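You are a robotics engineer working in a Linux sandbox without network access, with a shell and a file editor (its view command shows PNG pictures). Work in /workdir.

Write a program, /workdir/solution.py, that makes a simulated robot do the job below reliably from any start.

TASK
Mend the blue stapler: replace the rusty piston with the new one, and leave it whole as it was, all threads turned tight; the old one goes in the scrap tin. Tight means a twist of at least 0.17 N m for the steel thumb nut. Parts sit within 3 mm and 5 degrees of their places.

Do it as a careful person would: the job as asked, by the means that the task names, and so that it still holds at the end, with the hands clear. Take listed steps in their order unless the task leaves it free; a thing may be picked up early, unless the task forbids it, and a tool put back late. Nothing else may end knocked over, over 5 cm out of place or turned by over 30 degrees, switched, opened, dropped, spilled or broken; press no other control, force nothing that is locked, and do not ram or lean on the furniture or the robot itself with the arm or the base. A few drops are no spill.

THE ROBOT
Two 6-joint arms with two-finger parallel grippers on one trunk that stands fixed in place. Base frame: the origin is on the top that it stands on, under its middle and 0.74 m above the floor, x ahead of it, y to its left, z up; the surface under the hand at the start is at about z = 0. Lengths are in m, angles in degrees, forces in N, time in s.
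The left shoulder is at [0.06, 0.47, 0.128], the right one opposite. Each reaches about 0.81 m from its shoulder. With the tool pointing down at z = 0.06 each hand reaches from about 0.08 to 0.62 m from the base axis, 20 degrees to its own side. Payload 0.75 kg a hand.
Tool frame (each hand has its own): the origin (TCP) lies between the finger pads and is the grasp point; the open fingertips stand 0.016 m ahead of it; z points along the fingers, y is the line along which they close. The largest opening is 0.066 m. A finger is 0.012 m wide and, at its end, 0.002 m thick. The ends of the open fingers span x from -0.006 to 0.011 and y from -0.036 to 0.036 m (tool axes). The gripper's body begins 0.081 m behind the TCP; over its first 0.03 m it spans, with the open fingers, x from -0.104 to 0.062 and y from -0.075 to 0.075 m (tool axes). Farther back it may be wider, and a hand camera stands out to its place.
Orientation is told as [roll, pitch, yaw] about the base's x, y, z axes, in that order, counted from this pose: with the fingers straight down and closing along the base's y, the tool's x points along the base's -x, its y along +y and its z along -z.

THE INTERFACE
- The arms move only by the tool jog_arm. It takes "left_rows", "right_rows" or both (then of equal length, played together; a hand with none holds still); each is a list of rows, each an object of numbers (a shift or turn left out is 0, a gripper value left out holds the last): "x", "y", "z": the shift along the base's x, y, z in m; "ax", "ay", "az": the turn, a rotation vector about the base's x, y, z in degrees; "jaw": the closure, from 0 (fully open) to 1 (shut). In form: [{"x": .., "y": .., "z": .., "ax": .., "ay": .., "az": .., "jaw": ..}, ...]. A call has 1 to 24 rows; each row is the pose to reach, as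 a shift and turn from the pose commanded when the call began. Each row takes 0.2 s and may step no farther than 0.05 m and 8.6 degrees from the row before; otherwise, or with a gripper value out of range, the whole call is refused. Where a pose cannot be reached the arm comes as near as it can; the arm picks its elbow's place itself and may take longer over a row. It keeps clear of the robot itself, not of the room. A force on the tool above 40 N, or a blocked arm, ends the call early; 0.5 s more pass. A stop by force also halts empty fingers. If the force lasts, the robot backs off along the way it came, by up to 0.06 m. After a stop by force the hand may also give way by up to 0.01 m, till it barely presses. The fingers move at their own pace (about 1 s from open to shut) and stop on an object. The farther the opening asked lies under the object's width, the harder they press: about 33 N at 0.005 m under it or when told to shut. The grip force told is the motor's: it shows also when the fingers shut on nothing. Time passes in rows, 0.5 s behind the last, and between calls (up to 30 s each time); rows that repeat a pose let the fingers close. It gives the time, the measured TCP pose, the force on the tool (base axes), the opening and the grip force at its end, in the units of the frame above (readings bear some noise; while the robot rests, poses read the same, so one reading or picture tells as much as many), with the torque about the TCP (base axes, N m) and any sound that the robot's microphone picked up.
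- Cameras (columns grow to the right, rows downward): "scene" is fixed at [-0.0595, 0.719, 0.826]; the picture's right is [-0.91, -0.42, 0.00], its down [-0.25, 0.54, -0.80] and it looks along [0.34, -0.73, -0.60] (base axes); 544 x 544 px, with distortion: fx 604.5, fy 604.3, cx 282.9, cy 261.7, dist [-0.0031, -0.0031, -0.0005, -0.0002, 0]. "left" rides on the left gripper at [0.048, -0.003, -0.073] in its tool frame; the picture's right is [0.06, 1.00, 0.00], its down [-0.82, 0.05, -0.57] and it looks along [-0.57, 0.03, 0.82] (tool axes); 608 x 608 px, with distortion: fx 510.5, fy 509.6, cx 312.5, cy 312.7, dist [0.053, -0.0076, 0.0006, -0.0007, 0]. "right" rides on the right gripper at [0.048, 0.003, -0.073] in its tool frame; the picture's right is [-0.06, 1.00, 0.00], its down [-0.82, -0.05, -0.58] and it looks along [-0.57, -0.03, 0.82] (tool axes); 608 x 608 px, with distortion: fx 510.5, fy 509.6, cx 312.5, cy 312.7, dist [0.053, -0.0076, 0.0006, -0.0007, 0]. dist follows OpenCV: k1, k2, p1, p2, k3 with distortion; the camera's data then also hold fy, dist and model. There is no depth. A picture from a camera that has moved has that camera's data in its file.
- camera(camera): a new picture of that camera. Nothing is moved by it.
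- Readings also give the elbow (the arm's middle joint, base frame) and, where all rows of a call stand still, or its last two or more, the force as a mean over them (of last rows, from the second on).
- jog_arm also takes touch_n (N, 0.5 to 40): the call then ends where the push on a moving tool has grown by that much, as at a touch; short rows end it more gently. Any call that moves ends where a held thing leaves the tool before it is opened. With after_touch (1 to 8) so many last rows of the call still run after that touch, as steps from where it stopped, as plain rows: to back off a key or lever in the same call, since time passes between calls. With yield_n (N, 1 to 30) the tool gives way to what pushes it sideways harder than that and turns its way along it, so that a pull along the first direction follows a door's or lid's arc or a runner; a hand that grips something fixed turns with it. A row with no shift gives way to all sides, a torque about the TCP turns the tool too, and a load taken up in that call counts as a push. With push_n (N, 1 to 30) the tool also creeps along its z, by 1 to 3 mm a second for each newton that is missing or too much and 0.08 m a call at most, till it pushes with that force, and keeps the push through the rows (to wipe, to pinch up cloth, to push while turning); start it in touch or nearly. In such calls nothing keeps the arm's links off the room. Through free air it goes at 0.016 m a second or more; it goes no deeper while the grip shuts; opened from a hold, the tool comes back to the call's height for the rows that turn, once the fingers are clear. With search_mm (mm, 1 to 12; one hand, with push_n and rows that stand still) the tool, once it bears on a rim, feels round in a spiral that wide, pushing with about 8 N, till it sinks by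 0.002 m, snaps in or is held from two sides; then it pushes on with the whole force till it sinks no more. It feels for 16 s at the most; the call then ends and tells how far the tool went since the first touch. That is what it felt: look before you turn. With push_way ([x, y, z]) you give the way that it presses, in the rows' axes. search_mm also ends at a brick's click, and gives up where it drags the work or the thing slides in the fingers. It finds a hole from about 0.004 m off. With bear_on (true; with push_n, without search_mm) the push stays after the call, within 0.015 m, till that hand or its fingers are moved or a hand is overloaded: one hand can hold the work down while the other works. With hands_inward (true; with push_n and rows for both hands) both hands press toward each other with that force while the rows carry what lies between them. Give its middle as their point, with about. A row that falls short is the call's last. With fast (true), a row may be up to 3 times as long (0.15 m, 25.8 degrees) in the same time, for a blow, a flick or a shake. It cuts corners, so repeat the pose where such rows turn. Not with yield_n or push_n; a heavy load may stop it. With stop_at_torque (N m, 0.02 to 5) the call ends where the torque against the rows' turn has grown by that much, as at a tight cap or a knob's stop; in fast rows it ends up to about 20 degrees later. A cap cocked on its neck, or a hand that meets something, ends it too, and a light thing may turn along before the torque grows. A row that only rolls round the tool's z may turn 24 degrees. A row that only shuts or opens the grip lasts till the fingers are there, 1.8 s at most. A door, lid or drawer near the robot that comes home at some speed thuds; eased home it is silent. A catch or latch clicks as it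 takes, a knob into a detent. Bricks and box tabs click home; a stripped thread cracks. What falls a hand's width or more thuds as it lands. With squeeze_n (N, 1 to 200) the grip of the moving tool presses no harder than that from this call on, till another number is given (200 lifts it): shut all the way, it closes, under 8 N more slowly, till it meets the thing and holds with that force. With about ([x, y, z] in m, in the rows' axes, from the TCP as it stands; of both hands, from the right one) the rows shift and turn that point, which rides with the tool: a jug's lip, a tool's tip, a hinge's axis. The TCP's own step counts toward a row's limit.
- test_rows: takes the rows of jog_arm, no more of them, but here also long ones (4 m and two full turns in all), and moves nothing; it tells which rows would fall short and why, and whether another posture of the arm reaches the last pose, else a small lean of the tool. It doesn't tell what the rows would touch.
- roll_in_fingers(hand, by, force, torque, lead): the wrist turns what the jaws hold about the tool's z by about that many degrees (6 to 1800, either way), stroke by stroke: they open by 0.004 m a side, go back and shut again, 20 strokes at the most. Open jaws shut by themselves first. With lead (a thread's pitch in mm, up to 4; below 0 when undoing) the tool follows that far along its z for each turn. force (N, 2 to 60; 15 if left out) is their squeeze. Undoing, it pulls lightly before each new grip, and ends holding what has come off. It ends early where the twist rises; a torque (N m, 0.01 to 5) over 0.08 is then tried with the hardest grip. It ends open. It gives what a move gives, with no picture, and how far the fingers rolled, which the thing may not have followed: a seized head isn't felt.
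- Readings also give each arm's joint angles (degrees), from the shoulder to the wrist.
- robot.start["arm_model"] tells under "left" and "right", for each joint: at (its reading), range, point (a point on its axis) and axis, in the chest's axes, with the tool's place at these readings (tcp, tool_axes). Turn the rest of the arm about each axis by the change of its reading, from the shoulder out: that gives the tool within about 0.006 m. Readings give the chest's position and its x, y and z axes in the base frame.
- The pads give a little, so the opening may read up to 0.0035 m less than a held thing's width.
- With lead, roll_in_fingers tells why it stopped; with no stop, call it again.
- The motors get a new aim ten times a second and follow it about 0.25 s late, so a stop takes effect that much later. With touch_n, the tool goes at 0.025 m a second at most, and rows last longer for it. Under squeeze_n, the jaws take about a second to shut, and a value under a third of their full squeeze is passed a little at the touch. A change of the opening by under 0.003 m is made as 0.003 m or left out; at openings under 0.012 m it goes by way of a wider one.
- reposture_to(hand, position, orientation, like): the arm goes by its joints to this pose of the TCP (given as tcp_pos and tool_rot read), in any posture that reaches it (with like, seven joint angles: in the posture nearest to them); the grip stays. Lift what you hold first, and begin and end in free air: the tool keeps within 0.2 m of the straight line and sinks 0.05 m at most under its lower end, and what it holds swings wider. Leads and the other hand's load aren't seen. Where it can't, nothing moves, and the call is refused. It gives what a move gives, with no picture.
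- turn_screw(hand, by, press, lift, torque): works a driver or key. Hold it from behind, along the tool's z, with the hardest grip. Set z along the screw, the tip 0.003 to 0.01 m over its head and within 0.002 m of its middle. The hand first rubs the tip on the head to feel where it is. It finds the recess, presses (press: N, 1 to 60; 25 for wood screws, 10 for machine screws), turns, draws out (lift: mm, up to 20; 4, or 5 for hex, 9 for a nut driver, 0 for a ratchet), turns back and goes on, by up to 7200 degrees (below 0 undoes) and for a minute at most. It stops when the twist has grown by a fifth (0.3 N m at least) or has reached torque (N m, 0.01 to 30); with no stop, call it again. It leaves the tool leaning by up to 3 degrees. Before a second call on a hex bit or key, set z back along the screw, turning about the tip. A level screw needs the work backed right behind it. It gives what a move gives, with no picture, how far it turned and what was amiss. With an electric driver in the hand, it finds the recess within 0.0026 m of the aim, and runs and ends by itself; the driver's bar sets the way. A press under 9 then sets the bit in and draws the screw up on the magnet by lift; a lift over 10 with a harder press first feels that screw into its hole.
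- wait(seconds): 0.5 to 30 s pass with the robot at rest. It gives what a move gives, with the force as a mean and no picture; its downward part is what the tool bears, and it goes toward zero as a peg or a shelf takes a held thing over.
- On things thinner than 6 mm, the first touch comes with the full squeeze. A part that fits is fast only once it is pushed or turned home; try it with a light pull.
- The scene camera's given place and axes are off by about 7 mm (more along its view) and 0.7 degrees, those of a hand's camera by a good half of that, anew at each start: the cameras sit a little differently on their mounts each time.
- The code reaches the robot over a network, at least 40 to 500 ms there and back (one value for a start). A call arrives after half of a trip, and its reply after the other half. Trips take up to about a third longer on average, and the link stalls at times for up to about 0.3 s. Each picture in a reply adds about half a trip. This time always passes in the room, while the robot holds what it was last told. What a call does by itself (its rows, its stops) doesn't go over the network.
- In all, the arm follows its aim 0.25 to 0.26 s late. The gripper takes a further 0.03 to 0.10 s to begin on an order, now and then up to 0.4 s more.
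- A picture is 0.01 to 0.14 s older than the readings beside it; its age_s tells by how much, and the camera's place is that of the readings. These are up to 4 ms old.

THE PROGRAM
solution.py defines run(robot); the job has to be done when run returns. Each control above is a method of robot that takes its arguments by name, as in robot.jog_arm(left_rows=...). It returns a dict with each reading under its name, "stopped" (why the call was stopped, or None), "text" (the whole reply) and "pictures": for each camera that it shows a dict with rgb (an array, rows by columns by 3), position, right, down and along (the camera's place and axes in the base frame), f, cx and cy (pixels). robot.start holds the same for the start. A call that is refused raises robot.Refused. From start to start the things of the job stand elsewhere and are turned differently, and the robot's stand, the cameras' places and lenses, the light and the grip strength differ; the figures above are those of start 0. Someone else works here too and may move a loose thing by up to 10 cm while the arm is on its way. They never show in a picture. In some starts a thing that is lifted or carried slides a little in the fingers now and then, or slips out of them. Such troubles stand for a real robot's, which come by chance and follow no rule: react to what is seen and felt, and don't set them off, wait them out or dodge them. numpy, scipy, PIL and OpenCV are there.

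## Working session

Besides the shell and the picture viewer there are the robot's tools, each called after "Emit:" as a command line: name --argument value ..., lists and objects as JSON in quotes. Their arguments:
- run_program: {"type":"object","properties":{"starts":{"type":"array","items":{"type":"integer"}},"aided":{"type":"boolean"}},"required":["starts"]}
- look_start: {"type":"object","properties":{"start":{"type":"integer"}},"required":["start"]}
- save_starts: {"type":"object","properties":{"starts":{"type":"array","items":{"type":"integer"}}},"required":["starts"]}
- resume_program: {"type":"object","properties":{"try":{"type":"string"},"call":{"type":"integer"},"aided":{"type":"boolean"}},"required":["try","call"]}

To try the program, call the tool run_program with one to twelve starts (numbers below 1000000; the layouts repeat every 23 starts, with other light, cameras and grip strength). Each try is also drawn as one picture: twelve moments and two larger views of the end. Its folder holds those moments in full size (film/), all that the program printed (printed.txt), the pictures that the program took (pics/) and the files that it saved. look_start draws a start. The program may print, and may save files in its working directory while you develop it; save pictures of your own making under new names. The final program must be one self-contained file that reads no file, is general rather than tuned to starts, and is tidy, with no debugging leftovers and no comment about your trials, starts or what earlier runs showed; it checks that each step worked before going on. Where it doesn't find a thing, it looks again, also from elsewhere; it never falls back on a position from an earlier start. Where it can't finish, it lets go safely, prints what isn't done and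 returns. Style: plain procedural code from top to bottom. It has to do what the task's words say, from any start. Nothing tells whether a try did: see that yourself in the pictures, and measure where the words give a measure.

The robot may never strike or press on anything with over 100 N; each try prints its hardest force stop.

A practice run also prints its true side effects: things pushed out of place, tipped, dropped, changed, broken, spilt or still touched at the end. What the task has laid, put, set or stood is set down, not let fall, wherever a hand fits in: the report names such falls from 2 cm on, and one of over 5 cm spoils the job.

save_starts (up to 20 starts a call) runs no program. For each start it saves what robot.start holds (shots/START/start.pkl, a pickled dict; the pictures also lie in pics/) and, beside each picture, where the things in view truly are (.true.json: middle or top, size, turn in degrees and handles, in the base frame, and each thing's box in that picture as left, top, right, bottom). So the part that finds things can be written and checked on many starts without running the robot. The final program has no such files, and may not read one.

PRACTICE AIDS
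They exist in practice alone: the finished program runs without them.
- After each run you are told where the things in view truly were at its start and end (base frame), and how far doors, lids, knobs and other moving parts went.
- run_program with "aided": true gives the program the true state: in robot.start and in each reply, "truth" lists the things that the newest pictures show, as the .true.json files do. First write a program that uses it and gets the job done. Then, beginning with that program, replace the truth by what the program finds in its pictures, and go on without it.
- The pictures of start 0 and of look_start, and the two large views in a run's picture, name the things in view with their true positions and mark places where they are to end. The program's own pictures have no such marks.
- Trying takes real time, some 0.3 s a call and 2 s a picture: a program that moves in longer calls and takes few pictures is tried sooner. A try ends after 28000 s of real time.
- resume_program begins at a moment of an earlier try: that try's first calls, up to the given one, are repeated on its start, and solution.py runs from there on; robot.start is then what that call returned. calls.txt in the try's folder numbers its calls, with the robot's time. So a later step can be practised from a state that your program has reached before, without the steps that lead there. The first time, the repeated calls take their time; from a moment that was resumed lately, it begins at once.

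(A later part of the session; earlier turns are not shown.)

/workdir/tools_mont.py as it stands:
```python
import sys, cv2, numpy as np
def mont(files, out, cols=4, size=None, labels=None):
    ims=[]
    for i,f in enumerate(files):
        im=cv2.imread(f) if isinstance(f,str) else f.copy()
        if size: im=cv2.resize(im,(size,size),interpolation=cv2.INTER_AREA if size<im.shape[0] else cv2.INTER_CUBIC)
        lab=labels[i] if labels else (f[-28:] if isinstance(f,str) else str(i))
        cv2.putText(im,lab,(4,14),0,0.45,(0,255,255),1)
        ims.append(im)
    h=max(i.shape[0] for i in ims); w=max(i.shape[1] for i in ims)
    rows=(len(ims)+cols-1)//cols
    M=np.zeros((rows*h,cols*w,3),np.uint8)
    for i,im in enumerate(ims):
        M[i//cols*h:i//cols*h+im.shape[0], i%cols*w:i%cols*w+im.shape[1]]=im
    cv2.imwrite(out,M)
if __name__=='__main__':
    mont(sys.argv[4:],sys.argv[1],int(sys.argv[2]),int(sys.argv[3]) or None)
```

Emit:
run_program --starts '[0,13]' --aided true

```text
start 0: the program ran to its end; ended at 132 s after 150 calls; force stops 0; side effects: none; picture: runs/004_start0/film.png
truly, at the start (base frame, m): new piston middle [0.36, -0.289, 0.062], turned -90.0 degrees; stapler head cover middle [0.32, -0.03, 0.169], turned -90.0 degrees; steel thumb nut middle [0.32, 0.004, 0.188], turned -90.0 degrees; steel thumb nut middle [0.32, -0.064, 0.188], turned -90.0 degrees; scrap tin top [0.225, -0.315, 0.016], turned -90.0 degrees; scrap tin middle [0.225, -0.315, 0.025], turned -90.0 degrees; seat foam middle [0.48, 0.6, 0.032]; clamped air stapler middle [0.32, -0.099, 0.103], turned -90.0 degrees; bare seat pad middle [0.48, 0.6, 0.008], turned -94.0 degrees; service board middle [0.3, -0.08, 0.031], turned -90.0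 degrees; pliers middle [0.571, 0.305, 0.008], turned -2.0 degrees
truly, at the end (base frame, m): new piston middle [0.36, -0.289, 0.062], turned -90.0 degrees; stapler head cover middle [0.32, -0.03, 0.169], turned -90.0 degrees; steel thumb nut middle [0.32, 0.004, 0.188], turned -90.0 degrees; steel thumb nut middle [0.32, -0.064, 0.188], turned -90.0 degrees; scrap tin top [0.225, -0.315, 0.016], turned -90.0 degrees; clamped air stapler middle [0.32, -0.099, 0.103], turned -90.0 degrees; service board middle [0.3, -0.08, 0.031], turned -90.0 degrees; stapler leaflet middle [0.581, -0.11, 0.133], turned -95.0 degrees; scrap tin middle [0.225, -0.315, 0.025], turned -90.0 degrees; seat foam middle [0.48, 0.6, 0.032]; bare seat pad middle [0.48, 0.6, 0.008], turned -94.0 degrees; tape measure middle [0.524, 0.194, 0.033], turned -96.0 degrees; pliers middle [0.571, 0.305, 0.008], turned -2.0 degrees
9.4 p [ 0.3185 -0.2909  0.1172] rot [-1.0, -44.5, 0.7] F [1.9, 3.7, -0.3] M [0.01, 0.0, -0.07] w 0.066 0.1 q [56.7, -16.6, 0.0, 141.9, -58.3, 44.0, 96.5] stop None
 t 32.3 p [ 0.3566 -0.2917  0.1595] rot [0.6, -0.2, 60.0] F [-2.9, -1.3, -1.0] M [0.01, -0.05, 0.01] w 0.066 0.0 q [30.6, -0.9, 0.0, 104.4, 0.6, 76.6, -29.6] stop None
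 t 36.7 p [ 0.3567 -0.2921  0.1599] rot [-0.4, -0.6, -59.7] F [-3.4, -1.8, -2.7] M [0.05, -0.06, 0.0] w 0.066 0.1 q [31.3, -0.8, 0.0, 104.2, -0.6, 77.0, 91.0] stop None
 t 39.4 p [ 0.2186 -0.1539  0.1989] rot [0.0, -0.5, -0.4] F [-1.4, -4.1, -1.7] M [0.07, -0.08, -0.01] w 0.066 0.3 q [63.6, -0.9, 0.0, 96.7, -0.4, 84.1, 63.9] stop None
 t 42.0 p [ 0.2185 -0.1055  0.1489] rot [0.3, 0.6, 59.6] F [-1.6, -3.3, -0.9] M [-0.06, 0.06, -0.02] w 0.066 0.1 q [66.3, 9.2, 0.0, 93.5, 0.4, 77.9, 6.5] stop None
 t 44.4 p [ 0.2189 -0.1007  0.1422] rot [-1.1, -39.1, 30.8] F [0.6, 2.7, -0.1] M [0.01, 0.03, 0.0] w 0.066 0.0 q [81.0, -3.1, 0.0, 119.5, -43.5, 46.2, 76.8] stop None
 t 46.3 p [ 0.2179 -0.1032  0.269 ] rot [0.2, -0.5, 30.1] F [-2.0, -4.3, -2.7] M [0.04, -0.05, -0.04] w 0.066 0.0 q [66.8, 8.3, 0.0, 71.7, -0.1, 99.6, 36.6] stop None
 t 47.5 p [ 0.2177 -0.103   0.2695] rot [0.2, -0.2, 30.1] F [-2.1, -2.7, -1.9] M [0.09, -0.01, 0.02] w 0.0499 0.0 q [66.7, 8.5, 0.0, 71.3, 0.0, 100.0, 36.6] stop None
 t 48.6 p [ 0.2177 -0.1029  0.2695] rot [0.2, -0.2, 30.1] F [-2.5, -2.0, -2.1] M [0.08, -0.05, 0.0] w 0.033 0.1 q [66.7, 8.5, 0.0, 71.2, 0.0, 100.0, 36.6] stop None
 t 49.8 p [ 0.2178 -0.1029  0.2697] rot [0.2, -0.2, 30.1] F [-2.4, -4.0, -2.9] M [0.12, -0.07, 0.0] w 0.0169 0.2 q [66.7, 8.5, 0.0, 71.2, 0.0, 100.0, 36.6] stop None
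 t 50.9 p [ 0.2178 -0.1029  0.2698] rot [0.2, -0.2, 30.1] F [-1.9, -3.0, -2.4] M [0.09, -0.02, -0.02] w 0.0 25.8 q [66.7, 8.5, 0.0, 71.1, 0.0, 100.1, 36.6] stop None
 t 53.1 p [ 0.2185 -0.103   0.2693] rot [0.2, -0.2, 30.0] F [-1.1, -1.1, -0.7] M [0.1, 0.02, 0.01] w 0.066 0.0 q [66.7, 8.6, 0.0, 71.2, 0.0, 100.0, 36.6] stop None
 t 129.1 p [ 0.2982 -0.091   0.2404] rot [-0.4, -8.0, 52.8] F [-1.7, -3.0, -1.4] M [-0.09, 0.06, -0.01] w 0.066 0.1 q [58.4, 12.2, 0.0, 72.2, -1.2, 87.8, 5.6] stop None
 t 130.7 p [ 0.2983 -0.0907  0.2408] rot [-0.4, -8.1, 52.8] F [-1.2, -1.6, -1.3] M [-0.09, 0.05, 0.0] w 0.066 0.0 q [58.4, 12.2, 0.0, 72.1, -1.2, 87.7, 5.6] stop None
 t 132.3 p [ 0.2981 -0.0903  0.2415] rot [-0.4, -8.2, 52.8] F [-0.9, -2.2, -1.5] M [-0.08, 0.01, -0.01] w 0.066 0.1 q [58.4, 12.2, 0.0, 72.0, -1.2, 87.7, 5.6] stop None

start 13: the program ran to its end; ended at 130 s after 150 calls; force stops 0; side effects: none; picture: runs/004_start13/film.png
truly, at the start (base frame, m): new piston middle [0.41, -0.289, 0.062], turned -90.0 degrees; stapler head cover middle [0.37, -0.03, 0.169], turned -90.0 degrees; steel thumb nut middle [0.37, 0.004, 0.188], turned -90.0 degrees; steel thumb nut middle [0.37, -0.064, 0.188], turned -90.0 degrees; scrap tin top [0.275, -0.315, 0.016], turned -90.0 degrees; scrap tin middle [0.275, -0.315, 0.025], turned -90.0 degrees; clamped air stapler middle [0.37, -0.099, 0.103], turned -90.0 degrees; service board middle [0.35, -0.08, 0.031], turned -90.0 degrees; seat foam middle [0.53, 0.6, 0.032]; bare seat pad middle [0.53, 0.6, 0.008], turned -94.0 degrees
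truly, at the end (base frame, m): new piston middle [0.41, -0.289, 0.062], turned -90.0 degrees; stapler head cover middle [0.37, -0.03, 0.169], turned -90.0 degrees; steel thumb nut middle [0.37, 0.004, 0.188], turned -90.0 degrees; steel thumb nut middle [0.37, -0.064, 0.188], turned -90.0 degrees; scrap tin top [0.275, -0.315, 0.016], turned -90.0 degrees; clamped air stapler middle [0.37, -0.099, 0.103], turned -90.0 degrees; service board middle [0.35, -0.08, 0.031], turned -90.0 degrees; scrap tin middle [0.275, -0.315, 0.025], turned -90.0 degrees; stapler leaflet middle [0.641, -0.103, 0.133], turned -90.0 degrees; seat foam middle [0.53, 0.6, 0.032]; tape measure middle [0.557, 0.209, 0.033], turned -88.0 degrees; bare seat pad middle [0.53, 0.6, 0.008], turned -94.0 degrees
.3686 -0.2916  0.1165] rot [-0.7, -44.2, 0.2] F [3.0, 3.1, 0.1] M [-0.05, -0.02, -0.06] w 0.066 0.1 q [46.8, -10.6, 0.0, 136.1, -58.7, 37.1, 90.2] stop None
 t 31.7 p [ 0.4047 -0.2914  0.1582] rot [0.8, 0.0, 59.6] F [-4.4, -2.4, -1.6] M [0.04, -0.13, -0.03] w 0.066 0.0 q [27.0, 7.1, 0.0, 94.5, 0.7, 78.9, -32.8] stop None
 t 36.1 p [ 0.4068 -0.2922  0.1586] rot [-0.5, -0.7, -60.0] F [-3.7, -2.3, -1.4] M [0.04, -0.04, 0.03] w 0.066 0.1 q [27.5, 7.3, 0.0, 94.2, -0.7, 78.9, 87.6] stop None
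 t 38.7 p [ 0.2689 -0.1538  0.1961] rot [-0.5, -0.1, -0.6] F [-1.2, -3.4, -2.3] M [0.03, -0.06, -0.04] w 0.066 0.0 q [56.7, 4.2, 0.0, 91.0, -0.3, 85.2, 57.3] stop None
 t 41.2 p [ 0.267  -0.1055  0.1485] rot [0.4, 0.6, 59.3] F [-2.1, -4.6, -1.0] M [-0.12, 0.09, -0.04] w 0.066 0.0 q [60.2, 13.3, 0.0, 87.8, 0.4, 79.5, 0.8] stop None
 t 43.5 p [ 0.269  -0.1014  0.1414] rot [-0.8, -38.8, 30.5] F [1.9, 4.2, 0.7] M [-0.09, 0.03, -0.05] w 0.066 0.0 q [72.0, -1.0, 0.0, 117.1, -40.4, 41.0, 67.5] stop None
 t 45.4 p [ 0.2667 -0.1022  0.2679] rot [-0.1, -0.3, 29.9] F [-2.7, -4.6, -2.3] M [0.07, -0.04, 0.0] w 0.066 0.0 q [60.8, 13.4, 0.0, 64.7, -0.3, 101.7, 30.8] stop None
 t 46.5 p [ 0.2668 -0.1026  0.2687] rot [-0.1, 0.2, 30.0] F [-2.0, -4.3, -3.9] M [0.09, -0.08, -0.01] w 0.05 0.0 q [60.6, 13.8, 0.0, 64.1, 0.1, 102.5, 30.6] stop None
 t 47.7 p [ 0.267  -0.1026  0.2688] rot [-0.1, 0.2, 29.9] F [-1.0, -2.6, -1.0] M [-0.04, 0.05, 0.0] w 0.0328 0.1 q [60.6, 13.8, 0.0, 64.0, 0.0, 102.5, 30.6] stop None
 t 48.8 p [ 0.2673 -0.1026  0.2689] rot [-0.2, 0.1, 29.9] F [-2.0, -3.5, -2.4] M [-0.03, 0.07, 0.0] w 0.0168 0.1 q [60.6, 13.8, 0.0, 64.0, -0.1, 102.5, 30.6] stop None
 t 50.3 p [ 0.2669 -0.1018  0.2688] rot [0.0, 0.2, 30.0] F [-3.0, -4.4, -2.5] M [0.08, -0.09, -0.03] w 0.0 25.3 q [60.6, 13.9, 0.0, 63.8, 0.1, 102.5, 30.6] stop None
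 t 52.0 p [ 0.2673 -0.1019  0.2689] rot [-0.1, 0.1, 29.9] F [1.0, -0.3, 0.7] M [-0.04, 0.09, 0.02] w 0.066 0.1 q [60.6, 13.9, 0.0, 63.8, 0.0, 102.5, 30.6] stop None
 t 127.3 p [ 0.347  -0.0918  0.2388] rot [-0.2, -7.7, 52.6] F [-2.5, -2.8, -2.9] M [-0.04, 0.05, -0.03] w 0.066 0.0 q [52.9, 18.4, 0.0, 63.4, -0.2, 90.5, 0.2] stop None
 t 128.8 p [ 0.3471 -0.0915  0.2393] rot [-0.2, -7.8, 52.6] F [-1.1, -2.4, -0.9] M [-0.1, 0.05, -0.05] w 0.066 0.1 q [52.9, 18.4, 0.0, 63.3, -0.2, 90.5, 0.2] stop None
 t 130.4 p [ 0.3475 -0.0912  0.2396] rot [-0.2, -7.9, 52.6] F [-1.9, -1.9, -1.1] M [-0.08, 0.07, -0.05] w 0.066 0.1 q [52.9, 18.4, 0.0, 63.2, -0.2, 90.5, 0.2] stop None
```

```bash
cd /workdir; ls runs runs/004_start0 | head -60; python3 tools_mont.py tmp/m1.png 3 0 $(ls runs/004_start0/p0*.png | head -9); python3 tools_mont.py tmp/m2.png 3 0 $(ls runs/004_start0/p0*.png | tail -n +10 | head -9); python3 tools_mont.py tmp/m3.png 3 0 $(ls runs/004_start0/p0*.png | tail -n +19 | head -9)
```

```text
runs:
003_start0
004_start0
004_start13

runs/004_start0:
calls.txt
film
film.png
log.pkl
p000_right.png
p001_right.png
p002_right.png
p003_right.png
p004_right.png
p005_right.png
p006_right.png
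p007_right.png
p008_right.png
p009_right.png
p010_right.png
p011_right.png
p012_right.png
p013_right.png
p014_right.png
p015_right.png
p016_right.png
p017_right.png
p018_right.png
p019_right.png
p020_right.png
p021_right.png
p022_right.png
p023_right_jaw.png
p024_right_jaw.png
p025_right_jaw.png
p026_right_jaw.png
p027_right_jaw.png
pics
printed.txt
solution.py
```

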